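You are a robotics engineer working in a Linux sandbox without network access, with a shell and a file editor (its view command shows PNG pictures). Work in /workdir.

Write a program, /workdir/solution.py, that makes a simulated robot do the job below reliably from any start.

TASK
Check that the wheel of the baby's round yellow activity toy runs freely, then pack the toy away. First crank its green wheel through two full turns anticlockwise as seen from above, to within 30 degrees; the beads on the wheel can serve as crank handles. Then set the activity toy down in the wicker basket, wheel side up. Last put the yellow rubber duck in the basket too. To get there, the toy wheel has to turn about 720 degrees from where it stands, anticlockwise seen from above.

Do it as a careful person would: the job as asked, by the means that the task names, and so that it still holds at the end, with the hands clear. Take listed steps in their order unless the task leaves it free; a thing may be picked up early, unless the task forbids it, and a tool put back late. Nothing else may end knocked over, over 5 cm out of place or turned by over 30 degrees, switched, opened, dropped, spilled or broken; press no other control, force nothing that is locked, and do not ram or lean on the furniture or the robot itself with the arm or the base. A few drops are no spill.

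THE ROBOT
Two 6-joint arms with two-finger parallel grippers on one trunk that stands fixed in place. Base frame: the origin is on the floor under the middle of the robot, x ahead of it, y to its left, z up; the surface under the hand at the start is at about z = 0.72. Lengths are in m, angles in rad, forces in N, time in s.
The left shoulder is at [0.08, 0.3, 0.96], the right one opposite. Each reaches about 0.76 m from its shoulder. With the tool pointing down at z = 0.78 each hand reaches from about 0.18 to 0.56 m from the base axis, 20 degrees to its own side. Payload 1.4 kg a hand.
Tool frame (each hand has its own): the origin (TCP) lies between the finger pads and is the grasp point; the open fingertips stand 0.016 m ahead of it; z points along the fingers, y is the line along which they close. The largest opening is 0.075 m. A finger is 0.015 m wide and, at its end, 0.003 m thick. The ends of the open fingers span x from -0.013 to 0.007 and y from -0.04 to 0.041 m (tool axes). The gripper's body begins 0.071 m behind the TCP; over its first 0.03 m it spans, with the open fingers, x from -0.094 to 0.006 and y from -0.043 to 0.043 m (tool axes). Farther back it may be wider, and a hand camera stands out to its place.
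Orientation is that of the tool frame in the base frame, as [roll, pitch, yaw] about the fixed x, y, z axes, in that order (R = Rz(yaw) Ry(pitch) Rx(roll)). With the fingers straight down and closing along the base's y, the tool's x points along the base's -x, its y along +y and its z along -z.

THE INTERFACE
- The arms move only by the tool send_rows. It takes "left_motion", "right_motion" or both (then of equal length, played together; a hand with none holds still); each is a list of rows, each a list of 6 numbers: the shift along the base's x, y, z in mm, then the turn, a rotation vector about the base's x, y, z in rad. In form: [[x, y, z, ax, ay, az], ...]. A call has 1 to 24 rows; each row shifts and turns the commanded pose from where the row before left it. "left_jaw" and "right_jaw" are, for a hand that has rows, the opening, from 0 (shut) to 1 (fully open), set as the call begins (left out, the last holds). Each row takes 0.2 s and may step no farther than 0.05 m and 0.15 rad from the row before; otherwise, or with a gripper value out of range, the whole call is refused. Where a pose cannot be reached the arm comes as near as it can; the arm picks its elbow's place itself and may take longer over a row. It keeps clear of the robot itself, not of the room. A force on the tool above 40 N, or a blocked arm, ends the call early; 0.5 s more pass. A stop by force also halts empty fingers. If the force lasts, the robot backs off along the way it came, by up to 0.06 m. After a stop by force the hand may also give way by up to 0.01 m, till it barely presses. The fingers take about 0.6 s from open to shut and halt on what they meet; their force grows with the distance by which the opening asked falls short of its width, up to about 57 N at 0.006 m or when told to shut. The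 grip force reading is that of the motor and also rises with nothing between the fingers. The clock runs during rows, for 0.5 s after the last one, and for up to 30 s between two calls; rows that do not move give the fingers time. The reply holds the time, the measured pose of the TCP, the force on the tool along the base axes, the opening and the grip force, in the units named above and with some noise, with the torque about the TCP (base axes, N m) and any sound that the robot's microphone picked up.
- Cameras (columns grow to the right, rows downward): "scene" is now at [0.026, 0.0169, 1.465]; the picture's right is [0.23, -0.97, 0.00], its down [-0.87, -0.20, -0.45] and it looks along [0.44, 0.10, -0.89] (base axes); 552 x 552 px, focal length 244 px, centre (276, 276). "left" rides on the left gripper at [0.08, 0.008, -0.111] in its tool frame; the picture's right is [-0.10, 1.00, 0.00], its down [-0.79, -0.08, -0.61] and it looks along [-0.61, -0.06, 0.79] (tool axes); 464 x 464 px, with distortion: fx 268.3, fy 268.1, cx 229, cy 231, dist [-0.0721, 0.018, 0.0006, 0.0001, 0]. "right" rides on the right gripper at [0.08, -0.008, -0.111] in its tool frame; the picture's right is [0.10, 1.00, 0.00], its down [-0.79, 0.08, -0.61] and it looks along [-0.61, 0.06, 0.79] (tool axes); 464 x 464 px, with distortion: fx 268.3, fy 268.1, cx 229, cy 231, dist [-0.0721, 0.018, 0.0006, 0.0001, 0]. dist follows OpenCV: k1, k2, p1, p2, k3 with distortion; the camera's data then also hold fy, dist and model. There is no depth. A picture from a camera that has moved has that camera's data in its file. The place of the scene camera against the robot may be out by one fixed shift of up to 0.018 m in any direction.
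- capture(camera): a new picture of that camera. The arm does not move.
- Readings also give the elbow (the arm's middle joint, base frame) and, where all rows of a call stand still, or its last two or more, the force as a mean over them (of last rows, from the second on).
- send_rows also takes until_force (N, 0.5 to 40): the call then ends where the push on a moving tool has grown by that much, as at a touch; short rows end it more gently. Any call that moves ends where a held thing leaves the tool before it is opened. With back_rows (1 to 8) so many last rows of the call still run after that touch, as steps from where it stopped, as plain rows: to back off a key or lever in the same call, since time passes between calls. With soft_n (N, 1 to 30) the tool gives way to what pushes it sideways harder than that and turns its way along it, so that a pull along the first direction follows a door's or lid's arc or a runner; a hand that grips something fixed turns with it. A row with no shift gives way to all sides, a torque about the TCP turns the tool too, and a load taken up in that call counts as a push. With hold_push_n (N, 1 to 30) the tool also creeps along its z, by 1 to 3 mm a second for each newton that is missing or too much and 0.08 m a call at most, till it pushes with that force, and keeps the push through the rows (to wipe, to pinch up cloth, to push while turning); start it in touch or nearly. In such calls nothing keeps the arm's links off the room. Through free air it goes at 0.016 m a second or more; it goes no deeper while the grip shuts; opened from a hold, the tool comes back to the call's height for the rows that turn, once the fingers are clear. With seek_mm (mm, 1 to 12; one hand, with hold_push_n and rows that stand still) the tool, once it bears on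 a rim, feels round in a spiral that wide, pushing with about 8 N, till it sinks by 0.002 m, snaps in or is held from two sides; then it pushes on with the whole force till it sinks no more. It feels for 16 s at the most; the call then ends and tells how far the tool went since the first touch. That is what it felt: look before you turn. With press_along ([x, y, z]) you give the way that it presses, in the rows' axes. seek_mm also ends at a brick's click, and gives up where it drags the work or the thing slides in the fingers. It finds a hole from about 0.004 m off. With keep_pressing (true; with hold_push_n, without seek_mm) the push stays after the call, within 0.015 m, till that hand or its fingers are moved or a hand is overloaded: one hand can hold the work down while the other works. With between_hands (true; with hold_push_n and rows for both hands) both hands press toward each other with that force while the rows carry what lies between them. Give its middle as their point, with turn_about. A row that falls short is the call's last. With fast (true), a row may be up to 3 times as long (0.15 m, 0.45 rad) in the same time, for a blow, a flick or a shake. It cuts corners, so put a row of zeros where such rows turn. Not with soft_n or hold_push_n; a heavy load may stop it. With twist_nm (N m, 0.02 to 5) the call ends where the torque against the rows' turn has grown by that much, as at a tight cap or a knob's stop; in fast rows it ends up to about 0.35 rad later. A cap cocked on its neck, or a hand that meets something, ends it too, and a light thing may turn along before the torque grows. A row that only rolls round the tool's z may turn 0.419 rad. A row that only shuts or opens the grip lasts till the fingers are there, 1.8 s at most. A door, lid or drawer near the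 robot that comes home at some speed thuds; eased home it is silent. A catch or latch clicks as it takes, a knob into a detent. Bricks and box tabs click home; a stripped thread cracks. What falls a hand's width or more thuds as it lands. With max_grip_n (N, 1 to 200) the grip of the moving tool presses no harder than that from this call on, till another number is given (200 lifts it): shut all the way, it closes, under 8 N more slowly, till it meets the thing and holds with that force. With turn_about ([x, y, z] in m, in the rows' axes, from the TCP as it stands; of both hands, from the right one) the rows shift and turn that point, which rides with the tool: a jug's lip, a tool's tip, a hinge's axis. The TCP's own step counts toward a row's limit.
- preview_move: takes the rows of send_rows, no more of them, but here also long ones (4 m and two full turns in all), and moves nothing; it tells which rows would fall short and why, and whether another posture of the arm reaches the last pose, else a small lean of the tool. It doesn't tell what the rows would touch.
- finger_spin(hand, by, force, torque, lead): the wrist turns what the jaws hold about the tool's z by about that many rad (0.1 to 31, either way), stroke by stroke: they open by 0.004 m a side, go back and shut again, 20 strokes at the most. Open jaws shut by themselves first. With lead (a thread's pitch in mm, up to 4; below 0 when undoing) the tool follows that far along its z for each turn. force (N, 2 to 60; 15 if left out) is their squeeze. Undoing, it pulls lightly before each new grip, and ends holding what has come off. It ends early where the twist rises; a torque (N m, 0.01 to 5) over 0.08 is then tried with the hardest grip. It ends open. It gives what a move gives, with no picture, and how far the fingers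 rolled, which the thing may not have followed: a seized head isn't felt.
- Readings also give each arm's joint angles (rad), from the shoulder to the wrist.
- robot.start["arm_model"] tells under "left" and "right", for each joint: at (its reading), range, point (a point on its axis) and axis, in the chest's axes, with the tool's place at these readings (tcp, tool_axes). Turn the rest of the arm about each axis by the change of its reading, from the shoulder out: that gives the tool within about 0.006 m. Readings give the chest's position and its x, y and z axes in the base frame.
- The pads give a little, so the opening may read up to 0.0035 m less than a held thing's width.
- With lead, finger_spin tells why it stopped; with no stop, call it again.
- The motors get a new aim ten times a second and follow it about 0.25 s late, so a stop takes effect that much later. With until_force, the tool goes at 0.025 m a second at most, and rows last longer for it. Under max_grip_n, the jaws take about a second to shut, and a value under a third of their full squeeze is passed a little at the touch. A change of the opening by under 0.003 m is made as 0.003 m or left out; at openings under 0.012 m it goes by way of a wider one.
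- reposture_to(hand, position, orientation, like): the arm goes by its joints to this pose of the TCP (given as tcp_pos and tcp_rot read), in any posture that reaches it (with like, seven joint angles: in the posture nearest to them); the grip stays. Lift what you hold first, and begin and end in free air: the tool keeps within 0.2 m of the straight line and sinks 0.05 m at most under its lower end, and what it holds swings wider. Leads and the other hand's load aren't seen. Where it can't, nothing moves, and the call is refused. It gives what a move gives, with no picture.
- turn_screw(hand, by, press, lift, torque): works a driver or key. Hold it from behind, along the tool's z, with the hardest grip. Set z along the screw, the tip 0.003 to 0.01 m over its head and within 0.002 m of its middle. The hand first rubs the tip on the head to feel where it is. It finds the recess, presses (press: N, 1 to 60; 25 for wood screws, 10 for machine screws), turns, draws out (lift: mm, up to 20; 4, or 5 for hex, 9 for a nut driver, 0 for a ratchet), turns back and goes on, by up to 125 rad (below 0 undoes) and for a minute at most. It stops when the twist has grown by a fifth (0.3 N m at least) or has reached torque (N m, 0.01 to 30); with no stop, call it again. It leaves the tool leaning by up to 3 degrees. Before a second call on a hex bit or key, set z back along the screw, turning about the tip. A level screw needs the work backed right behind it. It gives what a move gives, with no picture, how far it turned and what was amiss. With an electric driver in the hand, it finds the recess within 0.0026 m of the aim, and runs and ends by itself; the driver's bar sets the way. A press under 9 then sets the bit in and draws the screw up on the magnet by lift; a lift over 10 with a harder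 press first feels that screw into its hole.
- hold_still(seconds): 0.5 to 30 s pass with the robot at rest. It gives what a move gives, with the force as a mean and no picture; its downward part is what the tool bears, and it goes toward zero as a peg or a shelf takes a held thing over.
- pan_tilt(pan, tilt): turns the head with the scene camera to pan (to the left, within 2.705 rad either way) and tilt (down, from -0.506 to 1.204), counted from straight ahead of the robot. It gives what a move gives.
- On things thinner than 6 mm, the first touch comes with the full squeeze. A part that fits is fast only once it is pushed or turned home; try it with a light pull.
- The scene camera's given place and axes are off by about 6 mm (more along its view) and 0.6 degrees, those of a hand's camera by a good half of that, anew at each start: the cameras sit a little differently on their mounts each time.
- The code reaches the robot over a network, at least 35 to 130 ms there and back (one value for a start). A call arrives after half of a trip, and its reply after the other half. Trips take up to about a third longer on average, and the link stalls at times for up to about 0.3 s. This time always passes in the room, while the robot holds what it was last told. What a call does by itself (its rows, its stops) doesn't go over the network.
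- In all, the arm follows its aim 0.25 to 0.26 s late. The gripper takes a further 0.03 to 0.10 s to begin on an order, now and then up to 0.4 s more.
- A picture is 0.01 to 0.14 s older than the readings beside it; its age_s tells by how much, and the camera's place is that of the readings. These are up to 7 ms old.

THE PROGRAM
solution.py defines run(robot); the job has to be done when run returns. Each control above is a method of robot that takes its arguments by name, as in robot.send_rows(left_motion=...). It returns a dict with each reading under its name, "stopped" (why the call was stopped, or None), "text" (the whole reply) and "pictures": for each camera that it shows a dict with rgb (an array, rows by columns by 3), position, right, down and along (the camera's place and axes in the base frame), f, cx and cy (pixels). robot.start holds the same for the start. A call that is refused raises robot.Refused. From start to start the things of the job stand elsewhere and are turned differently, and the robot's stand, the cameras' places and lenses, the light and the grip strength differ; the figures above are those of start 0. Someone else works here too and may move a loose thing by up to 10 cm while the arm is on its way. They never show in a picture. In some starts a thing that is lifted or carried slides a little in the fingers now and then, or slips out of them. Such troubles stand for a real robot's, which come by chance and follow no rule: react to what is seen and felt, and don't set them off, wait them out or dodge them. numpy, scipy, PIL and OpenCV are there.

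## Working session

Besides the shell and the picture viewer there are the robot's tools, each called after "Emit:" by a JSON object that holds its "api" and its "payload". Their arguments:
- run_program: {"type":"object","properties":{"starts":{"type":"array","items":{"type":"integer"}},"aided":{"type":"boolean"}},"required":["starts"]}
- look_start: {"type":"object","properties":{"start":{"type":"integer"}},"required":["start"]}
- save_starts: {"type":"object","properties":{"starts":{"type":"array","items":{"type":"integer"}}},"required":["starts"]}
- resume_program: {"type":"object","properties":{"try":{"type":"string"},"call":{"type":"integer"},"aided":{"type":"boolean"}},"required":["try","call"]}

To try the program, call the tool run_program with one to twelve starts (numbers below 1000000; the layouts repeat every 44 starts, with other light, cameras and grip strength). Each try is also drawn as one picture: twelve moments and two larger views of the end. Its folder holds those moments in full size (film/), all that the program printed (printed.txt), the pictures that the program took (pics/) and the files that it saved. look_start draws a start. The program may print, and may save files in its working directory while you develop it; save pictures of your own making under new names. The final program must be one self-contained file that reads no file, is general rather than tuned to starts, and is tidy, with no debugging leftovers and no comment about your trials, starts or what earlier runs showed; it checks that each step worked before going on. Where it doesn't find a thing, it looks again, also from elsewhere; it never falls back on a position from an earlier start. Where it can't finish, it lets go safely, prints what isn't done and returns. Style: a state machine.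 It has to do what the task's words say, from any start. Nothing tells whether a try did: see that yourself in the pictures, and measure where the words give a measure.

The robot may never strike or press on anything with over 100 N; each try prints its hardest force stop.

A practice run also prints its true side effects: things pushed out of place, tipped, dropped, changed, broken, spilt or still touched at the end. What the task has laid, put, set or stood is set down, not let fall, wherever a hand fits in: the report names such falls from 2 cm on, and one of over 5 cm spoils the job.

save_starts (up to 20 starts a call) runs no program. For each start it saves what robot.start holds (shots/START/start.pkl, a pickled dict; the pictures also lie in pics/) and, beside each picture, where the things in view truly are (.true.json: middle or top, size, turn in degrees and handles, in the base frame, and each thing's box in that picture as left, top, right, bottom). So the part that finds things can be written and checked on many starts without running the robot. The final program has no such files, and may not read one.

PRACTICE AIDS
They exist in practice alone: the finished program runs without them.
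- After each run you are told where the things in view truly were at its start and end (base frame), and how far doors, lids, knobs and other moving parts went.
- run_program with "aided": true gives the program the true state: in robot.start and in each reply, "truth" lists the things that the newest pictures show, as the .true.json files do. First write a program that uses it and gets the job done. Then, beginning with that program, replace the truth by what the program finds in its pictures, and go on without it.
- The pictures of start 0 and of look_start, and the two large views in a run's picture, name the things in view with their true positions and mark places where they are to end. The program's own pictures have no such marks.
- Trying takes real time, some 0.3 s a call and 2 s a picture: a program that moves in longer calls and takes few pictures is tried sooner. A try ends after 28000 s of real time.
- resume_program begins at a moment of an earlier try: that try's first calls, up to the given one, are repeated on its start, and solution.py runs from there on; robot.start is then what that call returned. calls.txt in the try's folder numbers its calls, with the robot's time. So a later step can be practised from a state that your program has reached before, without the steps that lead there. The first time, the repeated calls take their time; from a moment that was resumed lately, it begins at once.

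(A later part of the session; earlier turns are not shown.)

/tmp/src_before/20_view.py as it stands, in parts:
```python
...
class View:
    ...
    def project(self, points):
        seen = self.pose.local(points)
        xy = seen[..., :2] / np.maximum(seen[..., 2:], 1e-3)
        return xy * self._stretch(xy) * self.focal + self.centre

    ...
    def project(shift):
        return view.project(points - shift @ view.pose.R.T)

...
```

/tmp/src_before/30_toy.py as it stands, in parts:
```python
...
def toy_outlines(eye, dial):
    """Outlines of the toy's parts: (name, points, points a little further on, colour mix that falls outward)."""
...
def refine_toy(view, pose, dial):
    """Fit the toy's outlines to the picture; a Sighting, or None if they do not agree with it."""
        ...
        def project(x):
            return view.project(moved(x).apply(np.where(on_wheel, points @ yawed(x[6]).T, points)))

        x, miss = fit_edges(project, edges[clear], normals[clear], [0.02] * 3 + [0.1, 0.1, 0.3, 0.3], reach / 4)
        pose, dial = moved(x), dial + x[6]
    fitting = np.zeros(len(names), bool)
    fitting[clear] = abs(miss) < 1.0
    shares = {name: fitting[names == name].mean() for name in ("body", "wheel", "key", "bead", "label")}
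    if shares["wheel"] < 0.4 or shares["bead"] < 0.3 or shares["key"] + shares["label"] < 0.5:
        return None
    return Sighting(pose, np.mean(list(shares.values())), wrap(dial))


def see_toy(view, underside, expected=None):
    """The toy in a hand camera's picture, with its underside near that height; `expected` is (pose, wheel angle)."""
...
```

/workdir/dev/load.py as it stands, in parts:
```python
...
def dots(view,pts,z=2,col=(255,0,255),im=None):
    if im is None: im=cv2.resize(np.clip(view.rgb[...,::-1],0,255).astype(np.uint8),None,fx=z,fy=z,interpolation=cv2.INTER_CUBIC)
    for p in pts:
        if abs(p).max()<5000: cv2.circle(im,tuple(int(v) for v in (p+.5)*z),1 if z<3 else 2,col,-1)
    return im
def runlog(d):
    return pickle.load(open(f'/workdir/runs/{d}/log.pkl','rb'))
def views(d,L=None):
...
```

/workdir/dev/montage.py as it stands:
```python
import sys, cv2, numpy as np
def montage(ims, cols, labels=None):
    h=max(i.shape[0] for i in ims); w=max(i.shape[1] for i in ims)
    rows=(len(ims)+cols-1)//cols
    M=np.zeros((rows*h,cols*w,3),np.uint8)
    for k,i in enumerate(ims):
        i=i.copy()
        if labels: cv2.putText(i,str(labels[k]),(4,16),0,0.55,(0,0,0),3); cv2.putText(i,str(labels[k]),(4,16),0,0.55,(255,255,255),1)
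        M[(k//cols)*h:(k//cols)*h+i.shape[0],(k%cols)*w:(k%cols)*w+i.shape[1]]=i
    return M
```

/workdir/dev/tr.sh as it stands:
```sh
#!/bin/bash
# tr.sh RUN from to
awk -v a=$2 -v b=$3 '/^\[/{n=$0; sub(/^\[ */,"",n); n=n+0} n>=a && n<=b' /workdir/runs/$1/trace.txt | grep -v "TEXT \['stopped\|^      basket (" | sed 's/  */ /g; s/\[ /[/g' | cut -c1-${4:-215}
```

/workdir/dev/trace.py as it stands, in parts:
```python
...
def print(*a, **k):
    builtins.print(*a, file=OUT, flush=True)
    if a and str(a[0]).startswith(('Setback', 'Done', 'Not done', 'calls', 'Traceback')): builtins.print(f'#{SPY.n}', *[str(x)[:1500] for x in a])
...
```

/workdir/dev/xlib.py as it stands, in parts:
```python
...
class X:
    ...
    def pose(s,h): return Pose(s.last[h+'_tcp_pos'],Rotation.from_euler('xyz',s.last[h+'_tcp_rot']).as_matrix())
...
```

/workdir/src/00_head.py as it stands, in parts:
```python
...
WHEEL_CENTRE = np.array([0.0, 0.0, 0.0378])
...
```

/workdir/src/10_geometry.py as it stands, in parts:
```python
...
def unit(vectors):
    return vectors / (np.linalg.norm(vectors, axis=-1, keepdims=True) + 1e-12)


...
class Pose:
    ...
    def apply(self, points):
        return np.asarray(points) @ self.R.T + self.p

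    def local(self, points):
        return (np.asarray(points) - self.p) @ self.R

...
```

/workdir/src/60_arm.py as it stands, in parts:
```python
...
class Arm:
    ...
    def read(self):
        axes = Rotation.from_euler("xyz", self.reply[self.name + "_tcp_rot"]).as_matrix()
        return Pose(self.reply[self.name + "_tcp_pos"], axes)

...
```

Emit:
{"api": "run_program", "payload": {"starts": [71,65,67,72,88,92,91,74]}}

```text
start 71: the program ran to its end; ended at 243 s after 196 calls; force stops 0; side effects: none; picture: runs/021_start71/film.png
truly, at the start (base frame, m): toy wheel middle [0.39, -0.18, 0.759], turned to 0.0 degrees (shut 0.0, open 180.0); baby activity toy middle [0.388, -0.18, 0.736], turned 78.0 degrees; wicker basket top [0.38, 0.119, 0.728], turned 169.0 degrees; rubber duck middle [0.605, -0.301, 0.758], turned 162.0 degrees; wicker basket middle [0.38, 0.119, 0.785], turned 169.0 degrees; left toy key middle [0.416, -0.232, 0.754], slid to -0.0 (shut 0.0, open 0.003); toy car middle [0.35, -0.42, 0.751], turned -90.0 degrees; right toy key middle [0.435, -0.144, 0.754], slid to -0.0 (shut 0.0, open 0.003); screwdriver middle [0.718, 0.351, 0.733], turned 42.0 degrees; screwdriver middle [0.68, -0.568, 0.731], turned 84.0 degrees; loose right pink cabinet door middle [0.692, 0.627, 0.855], turned 132.0 degrees
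truly, at the end (base frame, m): toy wheel middle [0.331, 0.137, 0.767], turned to 721.8 degrees (shut 0.0, open 180.0); baby activity toy middle [0.329, 0.136, 0.744], turned 107.0 degrees; wicker basket top [0.38, 0.119, 0.728], turned 169.0 degrees; rubber duck middle [0.471, 0.085, 0.766], turned -169.0 degrees; wicker basket middle [0.38, 0.119, 0.785], turned 169.0 degrees; toy car middle [0.35, -0.42, 0.751], turned -90.0 degrees
truly, parts that move: toy wheel turns from 0 (shut) to 180 (open) degrees: 0 at the start, -0.2 to 724.1 on the way, 721.8 at the end; left toy key slides from 0 (shut) to 3 (open) mm: -0 at the start, -0 to -0 on the way, -0 at the end; right toy key slides from 0 (shut) to 3 (open) mm: -0 at the start, -0 to -0 on the way, -0 at the end; right orange cabinet door turns from 0 (shut) to 150 (open) degrees: 0 at the start, 0 to 0 on the way, 0 at the end
#196 Done: the wheel turned 722 degrees; the toy and the duck are in the basket.
#196 calls 196 time 242.6 cpu 10

start 65: the program ran to its end; ended at 513 s after 449 calls; force stops 0; side effects: none; picture: runs/021_start65/film.png
truly, at the start (base frame, m): toy wheel middle [0.591, -0.103, 0.759], turned to 0.0 degrees (shut 0.0, open 180.0); baby activity toy middle [0.591, -0.101, 0.736], turned 2.0 degrees; wicker basket top [0.398, 0.148, 0.728], turned -2.0 degrees; rubber duck middle [0.675, -0.272, 0.758], turned 143.0 degrees; wicker basket middle [0.398, 0.148, 0.785], turned -2.0 degrees; toy car middle [0.4, -0.42, 0.751], turned -90.0 degrees; left toy key middle [0.547, -0.141, 0.754], slid to -0.0 (shut 0.0, open 0.003); screwdriver middle [0.768, 0.351, 0.733], turned 42.0 degrees; screwdriver middle [0.73, -0.568, 0.731], turned 84.0 degrees
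truly, at the end (base frame, m): toy wheel middle [0.457, 0.146, 0.767], turned to 718.7 degrees (shut 0.0, open 180.0); baby activity toy middle [0.455, 0.146, 0.744], turned 99.0 degrees; wicker basket top [0.398, 0.151, 0.728], turned -1.0 degrees; rubber duck middle [0.305, 0.174, 0.766], turned -44.0 degrees; wicker basket middle [0.398, 0.151, 0.785], turned -1.0 degrees; toy car middle [0.4, -0.42, 0.751], turned -90.0 degrees
truly, parts that move: toy wheel turns from 0 (shut) to 180 (open) degrees: 0 at the start, -0.8 to 718.7 on the way, 718.7 at the end; left toy key slides from 0 (shut) to 3 (open) mm: -0 at the start, -0 to -0 on the way, -0 at the end; right toy key slides from 0 (shut) to 3 (open) mm: -0 at the start, -0 to -0 on the way, -0 at the end; right pink door pivot pin slides from 0 (shut) to 8 (open) mm: -0 at the start, -0 to -0 on the way, -0 at the end; right orange cabinet door turns from 0 (shut) to 150 (open) degrees: 0 at the start, 0 to 0 on the way, 0 at the end; left orange cabinet door turns from 0 (shut) to 150 (open) degrees: 0 at the start, 0 to 0 on the way, 0 at the end
#266 Setback: the activity toy is not in view
#274 Setback: no arm can get at the activity toy
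#449 Done: the wheel turned 720 degrees; the toy and the duck are in the basket.
#449 calls 449 time 513.1 cpu 26

start 67: the program ran to its end; ended at 345 s after 279 calls; force stops 0; side effects: none; picture: runs/021_start67/film.png
truly, at the start (base frame, m): toy wheel middle [0.382, -0.159, 0.759], turned to 0.0 degrees (shut 0.0, open 180.0); baby activity toy middle [0.38, -0.158, 0.736], turned 69.0 degrees; wicker basket top [0.394, 0.255, 0.728], turned 108.0 degrees; rubber duck middle [0.676, -0.254, 0.758], turned 176.0 degrees; wicker basket middle [0.394, 0.255, 0.785], turned 108.0 degrees; left toy key middle [0.399, -0.214, 0.754], slid to -0.0 (shut 0.0, open 0.003); toy car middle [0.35, -0.37, 0.751], turned -90.0 degrees; right toy key middle [0.432, -0.13, 0.754], slid to -0.0 (shut 0.0, open 0.003); screwdriver middle [0.68, -0.518, 0.731], turned 84.0 degrees; screwdriver middle [0.718, 0.401, 0.733], turned 42.0 degrees
truly, at the end (base frame, m): toy wheel middle [0.413, 0.202, 0.767], turned to 712.4 degrees (shut 0.0, open 180.0); baby activity toy middle [0.412, 0.204, 0.744], turned 22.0 degrees; wicker basket top [0.394, 0.255, 0.728], turned 108.0 degrees; rubber duck middle [0.407, 0.355, 0.766], turned 136.0 degrees; wicker basket middle [0.394, 0.255, 0.785], turned 108.0 degrees; toy car middle [0.35, -0.37, 0.751], turned -90.0 degrees; cabinet top panel middle [0.334, -0.865, 0.74], turned -94.0 degrees
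truly, parts that move: toy wheel turns from 0 (shut) to 180 (open) degrees: 0 at the start, 0 to 719.1 on the way, 712.4 at the end; left toy key slides from 0 (shut) to 3 (open) mm: -0 at the start, -0 to -0 on the way, -0 at the end; right toy key slides from 0 (shut) to 3 (open) mm: -0 at the start, -0 to -0 on the way, -0 at the end; right orange cabinet door turns from 0 (shut) to 150 (open) degrees: 0 at the start, 0 to 0 on the way, 0 at the end; left orange cabinet door turns from 0 (shut) to 150 (open) degrees: 0 at the start, 0 to 0 on the way, 0 at the end; right orange door handle screw turns from 0 (shut) to 720 (open) degrees: 0 at the start, 0 to 0 on the way, 0 at the end
#133 Setback: the activity toy slipped out of the right hand
#279 Done: the wheel turned 712 degrees; the toy and the duck are in the basket.
#279 calls 279 time 344.9 cpu 21

start 72: the program ran to its end; ended at 426 s after 371 calls; force stops 0; side effects: none; picture: runs/021_start72/film.png
truly, at the start (base frame, m): toy wheel middle [0.526, -0.051, 0.759], turned to 0.0 degrees (shut 0.0, open 180.0); baby activity toy middle [0.528, -0.052, 0.736], turned -111.0 degrees; wicker basket top [0.427, 0.277, 0.728], turned -9.0 degrees; rubber duck middle [0.468, -0.308, 0.758], turned 81.0 degrees; wicker basket middle [0.427, 0.277, 0.785], turned -9.0 degrees; toy car middle [0.35, -0.37, 0.751], turned -90.0 degrees; right toy key middle [0.476, -0.08, 0.754], slid to -0.0 (shut 0.0, open 0.003); left toy key middle [0.509, 0.004, 0.754], slid to -0.0 (shut 0.0, open 0.003); screwdriver middle [0.68, -0.518, 0.731], turned 84.0 degrees; screwdriver middle [0.718, 0.401, 0.733], turned 42.0 degrees
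truly, at the end (base frame, m): toy wheel middle [0.481, 0.265, 0.767], turned to 709.3 degrees (shut 0.0, open 180.0); baby activity toy middle [0.483, 0.264, 0.744], turned -98.0 degrees; wicker basket top [0.427, 0.277, 0.728], turned -9.0 degrees; rubber duck middle [0.333, 0.26, 0.766], turned 43.0 degrees; wicker basket middle [0.427, 0.277, 0.785], turned -9.0 degrees; toy car middle [0.35, -0.37, 0.751], turned -90.0 degrees; cabinet top panel middle [0.334, -0.865, 0.74], turned -94.0 degrees; left toy key middle [0.451, 0.314, 0.762], slid to -0.0 (shut 0.0, open 0.003)
truly, parts that move: toy wheel turns from 0 (shut) to 180 (open) degrees: 0 at the start, 0 to 717 on the way, 709.3 at the end; right toy key slides from 0 (shut) to 3 (open) mm: -0 at the start, -0 to -0 on the way, -0 at the end; left toy key slides from 0 (shut) to 3 (open) mm: -0 at the start, -0 to -0 on the way, -0 at the end; left teal door pivot pin slides from 0 (shut) to 8 (open) mm: -0 at the start, -0 to -0 on the way, -0 at the end; right pink door pivot pin slides from 0 (shut) to 8 (open) mm: -0 at the start, -0 to -0 on the way, -0 at the end
#278 Setback: the rubber duck slipped out of the right hand
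#371 Done: the wheel turned 710 degrees; the toy and the duck are in the basket.
#371 calls 371 time 425.8 cpu 29

start 88: the program ran to its end; ended at 371 s after 332 calls; force stops 0; side effects: none; picture: runs/021_start88/film.png
truly, at the start (base frame, m): toy wheel middle [0.562, -0.077, 0.759], turned to 0.0 degrees (shut 0.0, open 180.0); baby activity toy middle [0.561, -0.079, 0.736], turned 154.0 degrees; wicker basket top [0.361, 0.223, 0.728], turned 10.0 degrees; rubber duck middle [0.572, -0.269, 0.758], turned 16.0 degrees; wicker basket middle [0.361, 0.223, 0.785], turned 10.0 degrees; toy car middle [0.35, -0.42, 0.751], turned -90.0 degrees; right toy key middle [0.537, -0.025, 0.754], slid to -0.0 (shut 0.0, open 0.003); screwdriver middle [0.718, 0.351, 0.733], turned 42.0 degrees; left toy key middle [0.618, -0.065, 0.754], slid to -0.0 (shut 0.0, open 0.003); screwdriver middle [0.68, -0.568, 0.731], turned 84.0 degrees; loose right pink cabinet door middle [0.692, 0.627, 0.855], turned 132.0 degrees
truly, at the end (base frame, m): toy wheel middle [0.416, 0.231, 0.767], turned to 709.2 degrees (shut 0.0, open 180.0); baby activity toy middle [0.416, 0.229, 0.744], turned -170.0 degrees; wicker basket top [0.361, 0.223, 0.728], turned 10.0 degrees; rubber duck middle [0.267, 0.233, 0.766], turned 90.0 degrees; wicker basket middle [0.361, 0.223, 0.785], turned 10.0 degrees; toy car middle [0.35, -0.42, 0.751], turned -90.0 degrees; right toy key middle [0.365, 0.259, 0.762], slid to -0.0 (shut 0.0, open 0.003)
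truly, parts that move: toy wheel turns from 0 (shut) to 180 (open) degrees: 0 at the start, -0.3 to 715.5 on the way, 709.2 at the end; right toy key slides from 0 (shut) to 3 (open) mm: -0 at the start, -0 to -0 on the way, -0 at the end; left toy key slides from 0 (shut) to 3 (open) mm: -0 at the start, -0 to -0 on the way, -0 at the end; right pink door pivot pin slides from 0 (shut) to 8 (open) mm: -0 at the start, -0 to -0 on the way, -0 at the end; left pink door pivot pin slides from 0 (shut) to 8 (open) mm: -0 at the start, -0 to -0 on the way, -0 at the end; right orange cabinet door turns from 0 (shut) to 150 (open) degrees: 0 at the start, 0 to 0 on the way, 0 at the end
#332 Done: the wheel turned 710 degrees; the toy and the duck are in the basket.
#332 calls 332 time 370.8 cpu 21

start 92: the program ran to its end; ended at 370 s after 329 calls; force stops 0; side effects: none; picture: runs/021_start92/film.png
truly, at the start (base frame, m): toy wheel middle [0.603, -0.18, 0.759], turned to 0.0 degrees (shut 0.0, open 180.0); baby activity toy middle [0.604, -0.178, 0.736], turned -37.0 degrees; wicker basket top [0.474, 0.214, 0.728], turned -180.0 degrees; rubber duck middle [0.716, -0.399, 0.758], turned 37.0 degrees; wicker basket middle [0.474, 0.214, 0.785], turned -180.0 degrees; toy car middle [0.45, -0.47, 0.751], turned -90.0 degrees; right toy key middle [0.617, -0.235, 0.754], slid to -0.0 (shut 0.0, open 0.003); right pink door pivot pin middle [0.608, 0.55, 0.866], slid to -0.0 (shut 0.0, open 0.008); right pink door handle screw middle [0.641, 0.533, 0.884], turned to 0.0 degrees (shut 0.0, open 720.0); screwdriver middle [0.818, 0.301, 0.733], turned 42.0 degrees; right teal door pivot pin middle [0.678, 0.614, 0.759], slid to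 -0.0 (shut 0.0, open 0.008)
truly, at the end (base frame, m): toy wheel middle [0.531, 0.216, 0.767], turned to 721.3 degrees (shut 0.0, open 180.0); baby activity toy middle [0.531, 0.218, 0.744], turned 2.0 degrees; wicker basket top [0.474, 0.214, 0.728], turned -180.0 degrees; rubber duck middle [0.381, 0.198, 0.766], turned 145.0 degrees; wicker basket middle [0.474, 0.214, 0.785], turned -180.0 degrees; toy car middle [0.45, -0.47, 0.751], turned -90.0 degrees
truly, parts that move: toy wheel turns from 0 (shut) to 180 (open) degrees: 0 at the start, 0 to 725.7 on the way, 721.3 at the end; right toy key slides from 0 (shut) to 3 (open) mm: -0 at the start, -0 to -0 on the way, -0 at the end; right pink door pivot pin slides from 0 (shut) to 8 (open) mm: -0 at the start, -0 to -0 on the way, -0 at the end; right pink door handle screw turns from 0 (shut) to 720 (open) degrees: 0 at the start, 0 to 0 on the way, 0 at the end; right teal door pivot pin slides from 0 (shut) to 8 (open) mm: -0 at the start, -0 to -0 on the way, -0 at the end; left toy key slides from 0 (shut) to 3 (open) mm: -0 at the start, -0 to -0 on the way, -0 at the end; right orange cabinet door turns from 0 (shut) to 150 (open) degrees: 0 at the start, 0 to 0 on the way, 0 at the end; left orange cabinet door turns from 0 (shut) to 150 (open) degrees: 0 at the start, 0 to 0 on the way, 0 at the end
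#329 Done: the wheel turned 721 degrees; the toy and the duck are in the basket.
#329 calls 329 time 369.6 cpu 22

start 91: the program ran to its end; ended at 349 s after 300 calls; force stops 0; side effects: none; picture: runs/021_start91/film.png
truly, at the start (base frame, m): toy wheel middle [0.459, -0.182, 0.759], turned to 0.0 degrees (shut 0.0, open 180.0); baby activity toy middle [0.461, -0.182, 0.736], turned -101.0 degrees; wicker basket top [0.443, 0.291, 0.728], turned -3.0 degrees; rubber duck middle [0.656, -0.298, 0.758], turned 116.0 degrees; wicker basket middle [0.443, 0.291, 0.785], turned -3.0 degrees; right toy key middle [0.415, -0.219, 0.754], slid to -0.0 (shut 0.0, open 0.003); toy car middle [0.45, -0.37, 0.751], turned -90.0 degrees; left toy key middle [0.432, -0.131, 0.754], slid to -0.0 (shut 0.0, open 0.003); screwdriver middle [0.818, 0.401, 0.733], turned 42.0 degrees
truly, at the end (base frame, m): toy wheel middle [0.505, 0.286, 0.767], turned to 708.6 degrees (shut 0.0, open 180.0); baby activity toy middle [0.507, 0.286, 0.744], turned -92.0 degrees; wicker basket top [0.443, 0.291, 0.728], turned -3.0 degrees; rubber duck middle [0.354, 0.262, 0.766], turned 177.0 degrees; wicker basket middle [0.443, 0.291, 0.785], turned -3.0 degrees; toy car middle [0.45, -0.37, 0.751], turned -90.0 degrees; left toy key middle [0.471, 0.333, 0.762], slid to -0.0 (shut 0.0, open 0.003)
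truly, parts that move: toy wheel turns from 0 (shut) to 180 (open) degrees: 0 at the start, 0 to 714.7 on the way, 708.6 at the end; right toy key slides from 0 (shut) to 3 (open) mm: -0 at the start, -0 to -0 on the way, -0 at the end; left toy key slides from 0 (shut) to 3 (open) mm: -0 at the start, -0 to -0 on the way, -0 at the end; left teal door pivot pin slides from 0 (shut) to 8 (open) mm: -0 at the start, -0 to -0 on the way, -0 at the end; right orange cabinet door turns from 0 (shut) to 150 (open) degrees: 0 at the start, 0 to 0 on the way, 0 at the end
#300 Done: the wheel turned 709 degrees; the toy and the duck are in the basket.
#300 calls 300 time 349.2 cpu 26

start 74: the program ran to its end; ended at 421 s after 405 calls; force stops 0; side effects: none; picture: runs/021_start74/film.png
truly, at the start (base frame, m): toy wheel middle [0.499, -0.033, 0.759], turned to 0.0 degrees (shut 0.0, open 180.0); baby activity toy middle [0.501, -0.033, 0.736], turned -87.0 degrees; wicker basket top [0.45, 0.22, 0.728], turned 0.0 degrees; rubber duck middle [0.543, -0.341, 0.758], turned -94.0 degrees; wicker basket middle [0.45, 0.22, 0.785], turned 0.0 degrees; toy car middle [0.35, -0.37, 0.751], turned -90.0 degrees; right toy key middle [0.466, -0.08, 0.754], slid to -0.0 (shut 0.0, open 0.003); left toy key middle [0.46, 0.01, 0.754], slid to -0.0 (shut 0.0, open 0.003); screwdriver middle [0.68, -0.518, 0.731], turned 84.0 degrees; screwdriver middle [0.718, 0.401, 0.733], turned 42.0 degrees; left pink door handle screw middle [0.69, 0.562, 0.806], turned to -0.0 degrees (shut 0.0, open 720.0)
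truly, at the end (base frame, m): toy wheel middle [0.503, 0.218, 0.767], turned to 720.3 degrees (shut 0.0, open 180.0); baby activity toy middle [0.503, 0.22, 0.744], turned -1.0 degrees; wicker basket top [0.45, 0.22, 0.728], turned 0.0 degrees; rubber duck middle [0.353, 0.236, 0.766], turned -70.0 degrees; wicker basket middle [0.45, 0.22, 0.785], turned 0.0 degrees; toy car middle [0.35, -0.37, 0.751], turned -90.0 degrees; cabinet top panel middle [0.334, -0.865, 0.74], turned -94.0 degrees
truly, parts that move: toy wheel turns from 0 (shut) to 180 (open) degrees: 0 at the start, 0 to 721.6 on the way, 720.3 at the end; right toy key slides from 0 (shut) to 3 (open) mm: -0 at the start, -0 to -0 on the way, -0 at the end; left toy key slides from 0 (shut) to 3 (open) mm: -0 at the start, -0 to -0 on the way, -0 at the end; left pink door handle screw turns from 0 (shut) to 720 (open) degrees: -0 at the start, -0 to -0 on the way, -0 at the end; right orange cabinet door turns from 0 (shut) to 150 (open) degrees: 0 at the start, 0 to 0 on the way, 0 at the end; right orange door handle screw turns from 0 (shut) to 720 (open) degrees: 0 at the start, 0 to 0 on the way, 0 at the end
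#405 Done: the wheel turned 721 degrees; the toy and the duck are in the basket.
#405 calls 405 time 421.2 cpu 24
```

```bash
cd /workdir; dev/tr.sh 021_start65 0 350 | grep -v "basket by head" | cut -c1-200
```

```text
[0 0.0] survey
[5 8.0] calibrate
 #9 basket by hand (array([0.411, 0.133, 0.722]), -3.1, 3.5, 0.58) was [0.404 0.149 0.714] None None
[9 13.2] survey
[12 18.7] decide
 plan right activity toy cost 13.4 yaw 1 tilt 24 stroke 0 stop True
[12 18.7] approach
 #18 toy q 0.83 at [0.593 -0.11 0.727] yaw -3 lean 0.0 in tool [8.4 8.2 89.5] miss [-26.6 -14. 69.9] turned 0.0 skew [-2.9 -3.7] gap 0.0711 
[18 27.9] decide
 plan right activity toy cost 15.4 yaw 0 tilt 32 stroke 0 stop True
[18 27.9] approach
 #23 toy q 0.72 at [0.591 -0.112 0.727] yaw -3 lean 0.0 in tool [-5. -2.5 70.6] miss [-33.5 -9.4 45.3] turned 0.0 skew [-3.2 -3.5] gap 0.0711 
[23 30.9] grip
 #27 toy q 0.64 at [0.591 -0.11 0.726] yaw -2 lean 0.0 in tool [2.5 2. 39.2] miss [-12. -6.4 21.5] turned 0.0 skew [-3.4 -3.4] gap 0.0711 
 #33 toy q 0.54 at [0.591 -0.108 0.726] yaw -2 lean 0.2 in tool [2.1 2.2 19.7] miss [-2.4 -3.2 4.7] turned 0.0 skew [-3.4 -3.4] gap 0.0711 
 #37 toy q 0.49 at [0.59 -0.106 0.726] yaw -3 lean 0.6 in tool [3.3 1.1 13.3] miss [1.2 -0.6 -0.2] turned 0.0 skew [-3.4 -3.4] gap 0.0711 
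[38 43.5] lift
 #40 toy q 0.47 at [0.575 -0.113 0.744] yaw -2 lean 0.7 in tool [3.2 -0.1 13. ] turned -2.1 skew [-3.4 -3.4] gap 0.0559 
[40 45.3] carry_to_table
 #43 toy q 0.49 at [0.469 -0.104 0.76 ] yaw -2 lean 2.8 in tool [3.1 -0.1 13.1] turned -1.3 skew [-3.4 -3.4] gap 0.0559 
 lowered: miss [5.6 2.5 -10.4] trail [2.9 0.7 10.6] z [22.9 16. 13.4 9. 4.9 1.5 -3.1 -6.3 -7.4 -7.4 -7.9] Fz [0.0, 0.0, -0.1, 0.2, 1.2, 0.3, -0.2, 0.0, 1.7, 2.4, 2.9]
[54 57.4] release
 #58 toy q 0.76 at [0.485 -0.1 0.727] yaw -5 lean 0.0 in tool [4.1 -1.6 72.9] miss [-27.7 -8.6 51.3] turned 2.5 skew [-3.1 -3.4] gap 0.0711 
[58 60.9] survey
[61 66.3] decide
 plan right activity toy cost 4.7 yaw -55 tilt 16 stroke 150 stop False
[61 66.3] approach
 #66 toy q 0.85 at [0.487 -0.099 0.733] yaw -5 lean 0.0 in tool [-6.5 1.7 78.8] miss [-19.9 7.6 60.5] turned 2.0 skew [-0.5 -2.9] gap 0.0711 
[66 74.0] decide
 plan right activity toy cost 4.2 yaw -55 tilt 16 stroke 150 stop False
[66 74.0] approach
 #71 toy q 0.85 at [0.488 -0.099 0.733] yaw -5 lean 0.0 in tool [1.4 2.8 81.2] miss [-16.2 6.1 64. ] turned 2.0 skew [-0.6 -2.8] gap 0.0711 
[71 76.8] grip
 #74 toy q 0.81 at [0.489 -0.098 0.733] yaw -5 lean 0.0 in tool [-0.5 0.8 38.3] miss [-6.8 3. 22.1] turned 1.4 skew [-0.5 -2.7] gap 0.0711 
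 #77 toy q 0.74 at [0.489 -0.097 0.733] yaw -5 lean 0.0 in tool [1.9 0.2 20. ] miss [-0.3 -0.1 5.2] turned 1.2 skew [-0.6 -2.7] gap 0.0711 
 #85 toy q 0.73 at [0.488 -0.097 0.733] yaw -5 lean 0.0 in tool [-0.1 0.6 13. ] miss [-0.3 -0.4 -2.1] turned 1.6 skew [-0.5 -2.6] gap 0.0711 
 #89 toy q 0.73 at [0.487 -0.096 0.732] yaw -5 lean 0.0 in tool [2.1 0.4 15.2] miss [0.9 -1. 0.7] turned 1.7 skew [-0.7 -2.8] gap 0.0711 
[90 92.0] crank
 #96 toy q 0.89 at [0.49 -0.094 0.737] yaw 3 lean 0.0 in tool [4.4 -2.9 74.9] miss [6.9 -19.3 58.4] turned 143.1 skew [-1. -6.1] gap 0.0707 
[96 102.4] decide
 plan right activity toy cost 4.9 yaw -56 tilt 16 stroke 140 stop False
[96 102.4] approach
 #101 toy q 0.88 at [0.491 -0.09 0.735] yaw 4 lean 0.0 in tool [-2.4 9. 76.8] miss [-16.7 2.8 60.1] turned 142.9 skew [-0.2 -2.8] gap 0.0707 
[101 109.7] decide
 plan right activity toy cost 4.9 yaw -56 tilt 16 stroke 150 stop False
[101 109.7] approach
 #106 toy q 0.88 at [0.49 -0.09 0.734] yaw 3 lean 0.0 in tool [-2.7 4.4 73.7] miss [-17.3 6.6 56. ] turned 142.7 skew [-0.4 -2.6] gap 0.0707 
[106 112.5] grip
 #109 toy q 0.82 at [0.491 -0.09 0.733] yaw 3 lean 0.0 in tool [-0.1 -0. 40.5] miss [-6.8 3.9 24.3] turned 142.7 skew [-0.5 -2.7] gap 0.0707 
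 #117 toy q 0.77 at [0.492 -0.089 0.733] yaw 3 lean 0.0 in tool [0. 3.2 21.2] miss [-3.4 -1.6 5.9] turned 142.4 skew [-0.6 -2.6] gap 0.0707 
 #125 toy q 0.76 at [0.492 -0.089 0.733] yaw 3 lean 0.0 in tool [0.1 1.7 13.6] miss [-0.8 -1.4 -1.4] turned 142.6 skew [-0.5 -2.6] gap 0.0707 
 #131 toy q 0.76 at [0.491 -0.088 0.733] yaw 3 lean 0.0 in tool [1.8 1.8 14.4] miss [0.2 -2.2 -0.2] turned 142.6 skew [-0.6 -2.6] gap 0.0707 
[132 133.2] crank
 #138 toy q 0.87 at [0.498 -0.087 0.736] yaw 14 lean 0.0 in tool [3.2 -4.8 73.1] miss [4.2 -20. 56.5] turned 280.4 skew [-1. -6.] gap 0.0711 
[138 143.6] decide
 plan right activity toy cost 6.2 yaw -46 tilt 24 stroke 120 stop False
[138 143.6] approach
 #143 toy q 0.84 at [0.499 -0.085 0.733] yaw 15 lean 0.0 in tool [-4.4 9.8 79.3] miss [-27.7 3.7 58.6] turned 280.4 skew [-0.9 -2.2] gap 0.0711 
[143 150.6] decide
 plan right activity toy cost 5.9 yaw -46 tilt 24 stroke 130 stop False
[143 150.6] approach
 #148 toy q 0.79 at [0.499 -0.084 0.732] yaw 15 lean 0.0 in tool [-2.2 4.6 75. ] miss [-26.6 5.9 53.6] turned 280.4 skew [-1.1 -2.2] gap 0.0711 
[148 153.4] grip
 #151 toy q 0.74 at [0.5 -0.084 0.731] yaw 15 lean 0.0 in tool [2. -1. 41.9] miss [-10. 4.6 24.4] turned 280.2 skew [-1.2 -2.2] gap 0.0711 
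 #153 toy q 0.73 at [0.5 -0.082 0.731] yaw 15 lean 0.0 in tool [2.2 3.7 20.1] miss [-3. -2.8 4.7] turned 280.2 skew [-1.3 -2.3] gap 0.0711 
 #155 toy q 0.69 at [0.5 -0.082 0.731] yaw 15 lean 0.0 in tool [2.8 0.5 15. ] miss [0.6 -0.8 0.2] turned 280.5 skew [-1.3 -2.2] gap 0.0711 
[156 159.7] crank
 #161 toy q 0.85 at [0.504 -0.078 0.735] yaw 23 lean 0.0 in tool [5.7 -2. 72.9] miss [6.6 -27.3 53.8] turned 401.8 skew [-1.7 -6.6] gap 0.0714 
[161 168.6] decide
 plan right activity toy cost 7.3 yaw -47 tilt 24 stroke 110 stop False
[161 168.6] approach
 #166 toy q 0.82 at [0.504 -0.077 0.733] yaw 23 lean 0.0 in tool [-6. 7.6 78.2] miss [-27.1 5.8 57.4] turned 401.0 skew [-0.8 -2.2] gap 0.0714 
[166 175.5] decide
 plan right activity toy cost 6.8 yaw -47 tilt 24 stroke 130 stop False
[166 175.5] approach
 #171 toy q 0.78 at [0.505 -0.077 0.732] yaw 23 lean 0.0 in tool [-1.5 5. 75.5] miss [-26.6 5.6 54.2] turned 401.2 skew [-1.1 -2.2] gap 0.0714 
[171 178.4] grip
 #174 toy q 0.73 at [0.505 -0.076 0.731] yaw 23 lean 0.0 in tool [2.5 1.3 41.4] miss [-10.1 2.4 24.2] turned 401.1 skew [-1.2 -2.2] gap 0.0714 
 #176 toy q 0.68 at [0.504 -0.076 0.731] yaw 23 lean 0.0 in tool [3.5 -0.4 20.4] miss [-0.5 0.6 5.5] turned 401.4 skew [-1.2 -2.6] gap 0.0714 
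 #178 toy q 0.66 at [0.506 -0.075 0.731] yaw 23 lean 0.0 in tool [0.8 1.3 16.1] miss [-1.7 -0.7 0.5] turned 401.3 skew [-1.2 -2.3] gap 0.0714 
[179 184.7] crank
 #184 toy q 0.82 at [0.512 -0.072 0.736] yaw 28 lean 0.0 in tool [0.3 -7. 74.4] miss [4.5 -33.4 53. ] turned 523.7 skew [-1.7 -6.5] gap 0.0707 
[184 193.8] decide
 plan right activity toy cost 8.4 yaw -47 tilt 24 stroke 110 stop False
[184 193.8] approach
 #189 toy q 0.83 at [0.511 -0.071 0.733] yaw 28 lean 0.0 in tool [-3.5 7.8 78.2] miss [-25.3 4.7 58.1] turned 523.5 skew [-0.8 -2.3] gap 0.0707 
[189 200.6] decide
 plan right activity toy cost 8.7 yaw -47 tilt 24 stroke 120 stop False
[189 200.6] approach
 #194 toy q 0.79 at [0.511 -0.071 0.732] yaw 28 lean 0.0 in tool [-2.6 3.7 75.4] miss [-26.8 7. 53.8] turned 523.3 skew [-1. -2.1] gap 0.0707 
[194 203.5] grip
 #202 toy q 0.75 at [0.512 -0.07 0.731] yaw 28 lean 0.0 in tool [0.1 2.3 39.1] miss [-11.4 1.9 21.3] turned 523.2 skew [-1.2 -2.2] gap 0.0707 
 #207 toy q 0.69 at [0.512 -0.069 0.731] yaw 28 lean 0.0 in tool [2.8 -0. 20.7] miss [-1.4 0.5 5.5] turned 523.2 skew [-1.2 -2.3] gap 0.0707 
 #210 toy q 0.68 at [0.512 -0.069 0.731] yaw 28 lean 0.0 in tool [1.9 -0.5 15.7] miss [-0. 0.6 0.5] turned 523.3 skew [-1.2 -2.2] gap 0.0707 
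[211 217.3] crank
 #216 toy q 0.86 at [0.514 -0.072 0.735] yaw 32 lean 0.0 in tool [3.2 -2.8 71.5] miss [2.4 -28.3 51.9] turned 637.4 skew [-2.1 -6.2] gap 0.0711 
[216 225.8] decide
 plan right activity toy cost 6.2 yaw -27 tilt 24 stroke 83 stop False
[216 225.8] approach
 #221 toy q 0.81 at [0.513 -0.07 0.731] yaw 32 lean 0.0 in tool [-5.5 5.8 80.4] miss [-27.9 -4. 59.3] turned 637.7 skew [-1.6 -3. ] gap 0.0711 
[221 231.7] decide
 plan right activity toy cost 6.9 yaw -17 tilt 24 stroke 82 stop False
[221 231.7] approach
 #226 toy q 0.78 at [0.514 -0.072 0.729] yaw 32 lean 0.0 in tool [-3. -1.2 77.7] miss [-29.2 -2.6 55.5] turned 637.5 skew [-2.3 -3.2] gap 0.0711 
[226 234.8] grip
 #229 toy q 0.72 at [0.514 -0.069 0.729] yaw 32 lean 0.0 in tool [2.4 2.3 39.8] miss [-9.1 -4. 22.8] turned 637.4 skew [-2.4 -3.2] gap 0.0711 
 #231 toy q 0.68 at [0.513 -0.069 0.729] yaw 32 lean 0.0 in tool [2.9 0.9 21.7] miss [-1.6 -1.2 6.4] turned 636.9 skew [-2.4 -3.2] gap 0.0711 
 #233 toy q 0.56 at [0.512 -0.069 0.73 ] yaw 33 lean 0.0 in tool [2.4 0.3 14. ] miss [1. -0. -0.8] turned 636.3 skew [-2.6 -2.8] gap 0.0711 
[234 241.4] crank
 #239 toy q 0.72 at [0.514 -0.071 0.734] yaw 32 lean 0.0 in tool [1.8 -6.9 70.6] miss [-3.6 -26.7 50.4] turned 715.9 skew [-2.6 -6.1] gap 0.0707 
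[239 248.5] survey
[243 256.3] decide
 plan left activity toy cost 9.2 yaw 39 tilt 32 stroke 0 stop False
[243 256.3] approach
 #249 toy q 0.75 at [0.506 -0.07 0.75 ] yaw 36 lean 0.0 in tool [6.1 4.7 68.7] miss [-26.7 -4.1 48. ] turned 715.6 skew [0.4 3.5] gap 0.0711 
[249 267.0] decide
 plan left activity toy cost 8.8 yaw 50 tilt 32 stroke 0 stop False
[249 267.0] approach
 #254 toy q 0.76 at [0.506 -0.071 0.748] yaw 36 lean 0.0 in tool [10.2 1.2 84.1] miss [-30.8 -5.1 63.3] turned 715.5 skew [0.5 3.3] gap 0.0711 
[254 270.4] grip
 #257 toy q 0.72 at [0.507 -0.069 0.747] yaw 37 lean 0.0 in tool [2.9 2.3 39.4] miss [-12.7 -4.6 21.7] turned 716.4 skew [0.5 3.3] gap 0.0711 
 #259 toy q 0.60 at [0.507 -0.069 0.747] yaw 37 lean 0.0 in tool [1. -1.3 20.4] miss [-4.8 0.4 4.7] turned 716.2 skew [0.5 3.4] gap 0.0711 
 #265 activity toy NOT SEEN 
 #266 activity toy NOT SEEN 
Setback: the activity toy is not in view
[266 278.6] recover
[267 280.8] survey
[271 288.8] decide
[271 288.8] search
 #274 toy q 0.96 at [0.518 -0.076 0.735] yaw 32 lean 0.0 in tool [-66.4 -15. 242.2] miss [-95.2 -40.5 213.8] turned 716.5 skew [-1.3 -4.7] gap 0.0707 
[274 294.2] decide
Setback: no arm can get at the activity toy
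[274 294.2] recover
[274 294.2] survey
[277 299.6] decide
 plan left activity toy cost 12.5 yaw 29 tilt 32 stroke 0 stop False
[277 299.6] approach
 #283 toy q 0.75 at [0.506 -0.069 0.75 ] yaw 37 lean 0.0 in tool [8.1 6.2 64.5] miss [-22.6 -1.5 45.9] turned 715.4 skew [0.1 3.7] gap 0.0711 
[283 310.4] decide
 plan left activity toy cost 10.5 yaw 20 tilt 24 stroke 0 stop False
[283 310.4] approach
 #288 toy q 0.80 at [0.508 -0.069 0.749] yaw 36 lean 0.0 in tool [6. 2.2 85.7] miss [-25.4 7.1 66.8] turned 715.5 skew [0.1 3.7] gap 0.0711 
[288 314.0] grip
 #291 toy q 0.72 at [0.508 -0.069 0.749] yaw 36 lean 0.0 in tool [1.1 0.7 40.1] miss [-10.6 3. 23.6] turned 715.6 skew [0.1 3.8] gap 0.0711 
 #293 toy q 0.63 at [0.509 -0.069 0.748] yaw 36 lean 0.0 in tool [0.1 -0.1 20.6] miss [-3.6 1.4 5.4] turned 715.5 skew [0.1 3.8] gap 0.0711 
 #301 toy q 0.59 at [0.509 -0.069 0.749] yaw 37 lean 0.0 in tool [0.2 -0.6 13.9] miss [-0.7 0.9 -0.6] turned 715.5 skew [0.1 3.9] gap 0.0711 
[302 325.9] lift
 #304 toy q 0.60 at [0.471 -0.089 0.765] yaw 52 lean 1.5 in tool [0.3 -0.3 14.2] turned 699.9 skew [0.1 3.9] gap 0.0559 
[304 328.3] carry_to_basket
 #307 toy q 0.57 at [0.443 0.136 0.896] yaw 85 lean 0.8 in tool [0. -0.2 14.3] turned 697.2 skew [0.1 3.9] gap 0.0559 
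 lowered: miss [6.6 1.2 6.8] trail [3.3 -0.2 11.8] z [127.1 104.7 83. 60.6 38.4 16.2 12.9 8.6 6.2 5.8 5.5 4.7] Fz [0.8, 0.9, 1.0, 0.0, -0.1, 0.5, 0.0, -0.1, 1.3, 3.3, 4.2, 4.9]
[320 345.8] release
 #324 toy q 0.72 at [0.453 0.137 0.752] yaw 98 lean 0.0 in tool [0. -0.5 75.2] miss [-23.3 -10.4 56. ] turned 693.6 skew [0.1 3.2] gap 0.0711 
[324 349.3] survey
[327 355.1] decide
 plan left activity toy cost 4.1 yaw 12 tilt 8 stroke 26 stop False
[327 355.1] approach
 #332 toy q 0.83 at [0.456 0.14 0.75 ] yaw 98 lean 0.0 in tool [1. 4.7 86.1] miss [-9.3 -2.5 71.2] turned 693.7 skew [0. 3.5] gap 0.0711 
[332 362.8] grip
 #339 toy q 0.75 at [0.455 0.14 0.751] yaw 98 lean 0.0 in tool [-1.6 -0.4 37.5] miss [-3.8 0.9 22.7] turned 694.0 skew [0. 3.7] gap 0.0711 
 #344 toy q 0.70 at [0.455 0.141 0.75 ] yaw 98 lean 0.0 in tool [-1.3 0.4 20.5] miss [-1.4 -0.1 6. ] turned 693.8 skew [0. 3.5] gap 0.0711 
 #347 toy q 0.64 at [0.455 0.141 0.75 ] yaw 98 lean 0.0 in tool [-0.7 0.6 14.7] miss [-0.1 -0.7 0.2] turned 693.8 skew [0.1 3.6] gap 0.0711 
[348 376.6] crank
 #353 toy q 0.80 at [0.455 0.138 0.75 ] yaw 97 lean 0.0 in tool [-3.3 -5.1 71.2] miss [-9.9 0.4 56.1] turned 718.9 skew [0.2 3.5] gap 0.0707 
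```

View /workdir/runs/021_start65/film.png

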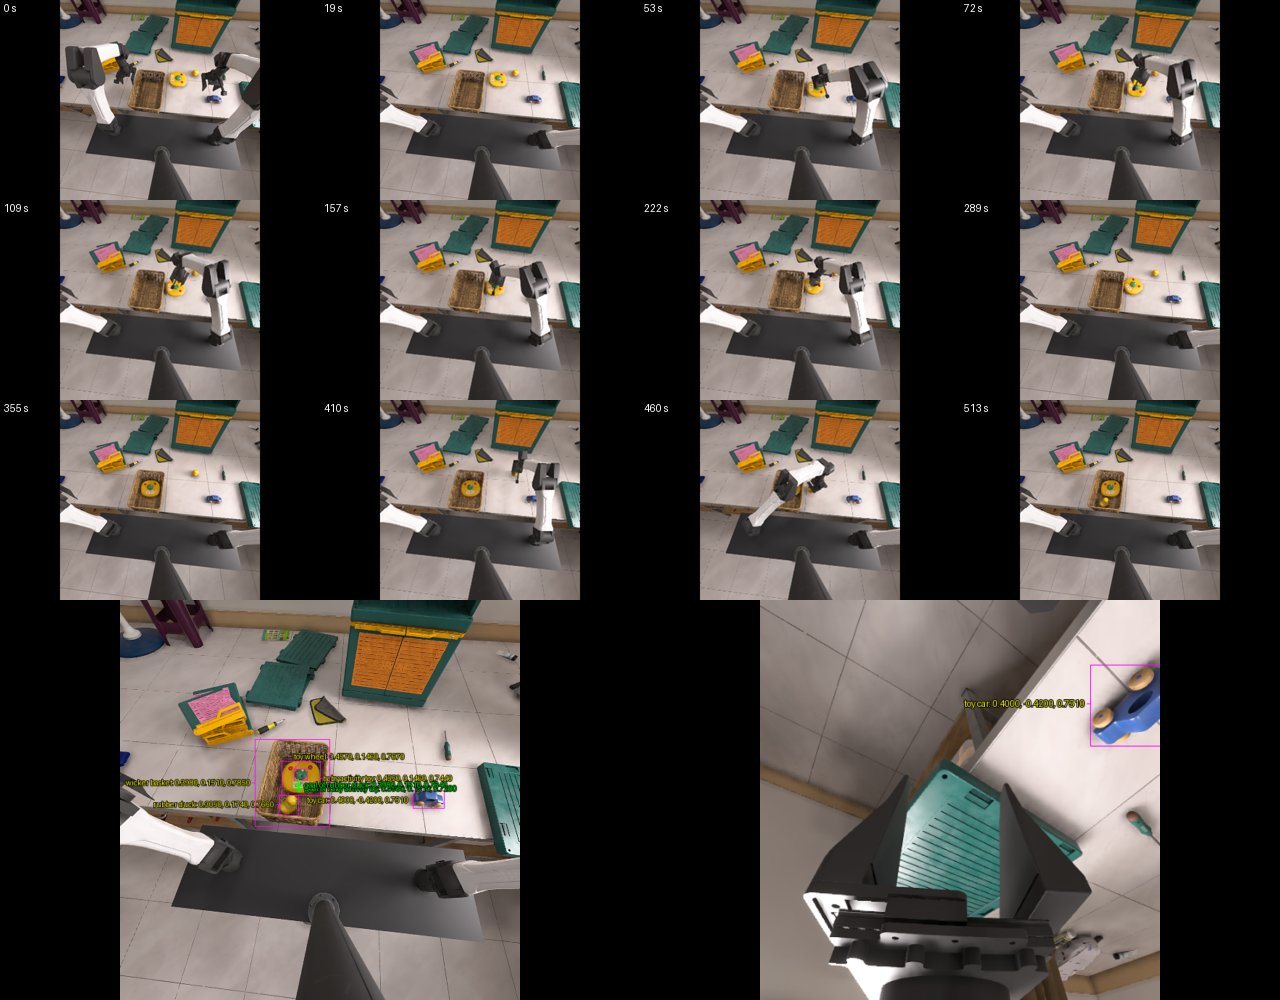

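```bash
cd /workdir; cat > dev/t_tv.py <<'E'
exec(open('/workdir/dev/load.py').read())
ims=[]
for a in sys.argv[1:]:
    d,ns=a.split(':'); L=runlog(d)
    for w in views(d,L):
        if str(w['n']) in ns.split(','):
            v=w['v']; im=dots(v,[],z=1)
            if w['before']:
                for name,part,ahead,mix in toy_outlines(w['before'].local(v.pose.p),0.): 
                    if name!='bead': dots(v,v.project(w['before'].apply(part)),z=1,im=im)
            ims.append(im)
cv2.imwrite('/workdir/view/tv.png',np.hstack(ims))
E
python3 dev/t_tv.py 021_start65:259,265,37; dev/tr.sh 021_start74 0 330 | grep "plan\|Setback\|lowered" | cut -c1-200
```

```text
 plan right activity toy cost 6.4 yaw -60 tilt 16 stroke 120 stop False
 plan right activity toy cost 6.4 yaw -61 tilt 24 stroke 130 stop False
 plan right activity toy cost 5.7 yaw -61 tilt 24 stroke 130 stop False
 plan right activity toy cost 5.9 yaw -61 tilt 24 stroke 120 stop False
 plan right activity toy cost 5.7 yaw -61 tilt 24 stroke 130 stop False
 plan right activity toy cost 5.9 yaw -61 tilt 24 stroke 120 stop False
 plan right activity toy cost 5.8 yaw -61 tilt 24 stroke 130 stop False
 plan right activity toy cost 5.9 yaw -61 tilt 24 stroke 120 stop False
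 plan right activity toy cost 5.7 yaw -62 tilt 24 stroke 130 stop False
 plan right activity toy cost 5.9 yaw -62 tilt 24 stroke 120 stop False
 plan right activity toy cost 5.6 yaw -62 tilt 24 stroke 130 stop False
 plan right activity toy cost 5.9 yaw -62 tilt 24 stroke 120 stop False
 plan right activity toy cost 3.6 yaw -32 tilt 16 stroke 56 stop False
 plan right activity toy cost 3.8 yaw -33 tilt 16 stroke 52 stop False
 plan left activity toy cost 5.7 yaw 36 tilt 16 stroke 0 stop False
 plan left activity toy cost 4.4 yaw 37 tilt 16 stroke 0 stop False
 lowered: miss [1.6 -0.3 5.3] trail [-0.3 -1. 10.3] z [119. 95.7 72.9 50.1 28.6 16.8 12. 10. 5.9 4.8 4.1 3. ] Fz [0.4, -0.3, -0.3, 0.5, 0.8, 0.8, -0.3, 0.9, 0.9, 1.8, 2.8, 4.7]
 plan right rubber duck cost 5.1 yaw -37 tilt 8 stroke 0 stop True
 plan right rubber duck cost 10.9 yaw -45 tilt 32 stroke 0 stop True
```

View /workdir/view/tv.png

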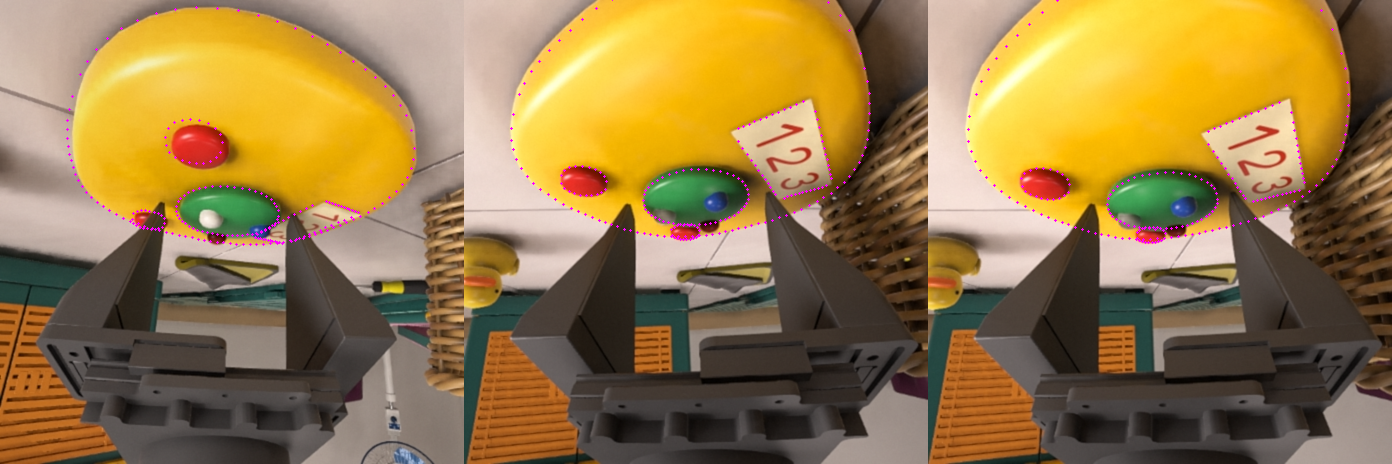

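```bash
cd /workdir; cat > dev/t_shares.py <<'E'
import re
exec(open('/workdir/dev/load.py').read())
src=open('/workdir/src/30_toy.py').read().replace('    if shares["wheel"] < 0.4','    SH.append(shares)\n    if shares["wheel"] < 0.4')
SH=[]; exec(src)
rows=[]
for d in sorted(x[14:-8] for x in glob.glob('/workdir/runs/021_*/log.pkl')):
    L=runlog(d); dial=None
    for w in views(d,L):
        if w['name']!='activity toy' or not w['before']: continue
        v=w['v']; SH.clear()
        s=refine_toy(v,w['before'],dial) if dial is not None else None
        first=SH[0] if SH else None
        if s is None or s.quality<0.45 or first['bead']<0.35:
            s2=see_toy(v,w['before'].p[2],(w['before'],dial or 0))
            el=np.degrees(np.arcsin(unit(v.pose.p-w['before'].apply(WHEEL_CENTRE))[2]))
            if first and (s2 is None or s2.quality<0.55): print(d,w['n'],'el %.0f'%el,{k:round(float(x),2) for k,x in first.items()},s2 and round(s2.quality,2))
            s=s2
        else:
            el=np.degrees(np.arcsin(unit(v.pose.p-w['before'].apply(WHEEL_CENTRE))[2])); rows.append((el,*first.values()))
        if s: dial=s.dial
A=np.array(rows)
for lo in range(20,90,5):
    m=(A[:,0]>=lo)&(A[:,0]<lo+5)
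    if m.any(): print(lo,m.sum(),'median',np.median(A[m,1:],0).round(2),'min',A[m,1:].min(0).round(2))
E
python3 dev/t_shares.py
```

```text
021_start65 40 el 27 {'body': 0.79, 'wheel': 0.56, 'key': 0.28, 'bead': 0.33, 'label': 0.4} 0.47
021_start65 265 el 26 {'body': 0.43, 'wheel': 0.42, 'key': 0.8, 'bead': 0.25, 'label': 1.0} None
021_start65 266 el 26 {'body': 0.44, 'wheel': 0.42, 'key': 0.8, 'bead': 0.28, 'label': 1.0} None
021_start72 236 el 37 {'body': 0.63, 'wheel': 0.35, 'key': 0.9, 'bead': 0.22, 'label': 0.46} None
20 2 median [0.81 0.66 0.18 0.43 0.5 ] min [0.78 0.62 0.1  0.42 0.48]
25 2 median [0.77 0.68 0.31 0.47 0.54] min [0.68 0.6  0.28 0.39 0.44]
30 36 median [0.56 0.55 0.79 0.58 0.8 ] min [0.42 0.42 0.38 0.36 0.35]
35 44 median [0.61 0.61 0.82 0.62 0.94] min [0.4  0.46 0.45 0.39 0.42]
40 87 median [0.63 0.73 0.85 0.61 1.  ] min [0.17 0.44 0.3  0.36 0.6 ]
45 34 median [0.67 0.9  0.85 0.68 1.  ] min [0.27 0.56 0.28 0.42 0.65]
50 22 median [0.61 0.94 0.81 0.86 0.99] min [0.3  0.67 0.45 0.53 0.6 ]
55 60 median [0.76 0.96 0.78 0.92 0.92] min [0.28 0.79 0.08 0.53 0.6 ]
60 23 median [0.86 0.98 0.85 0.94 1.  ] min [0.22 0.94 0.4  0.89 0.83]
65 12 median [0.92 1.   0.94 0.96 1.  ] min [0.42 0.96 0.82 0.94 0.92]
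```

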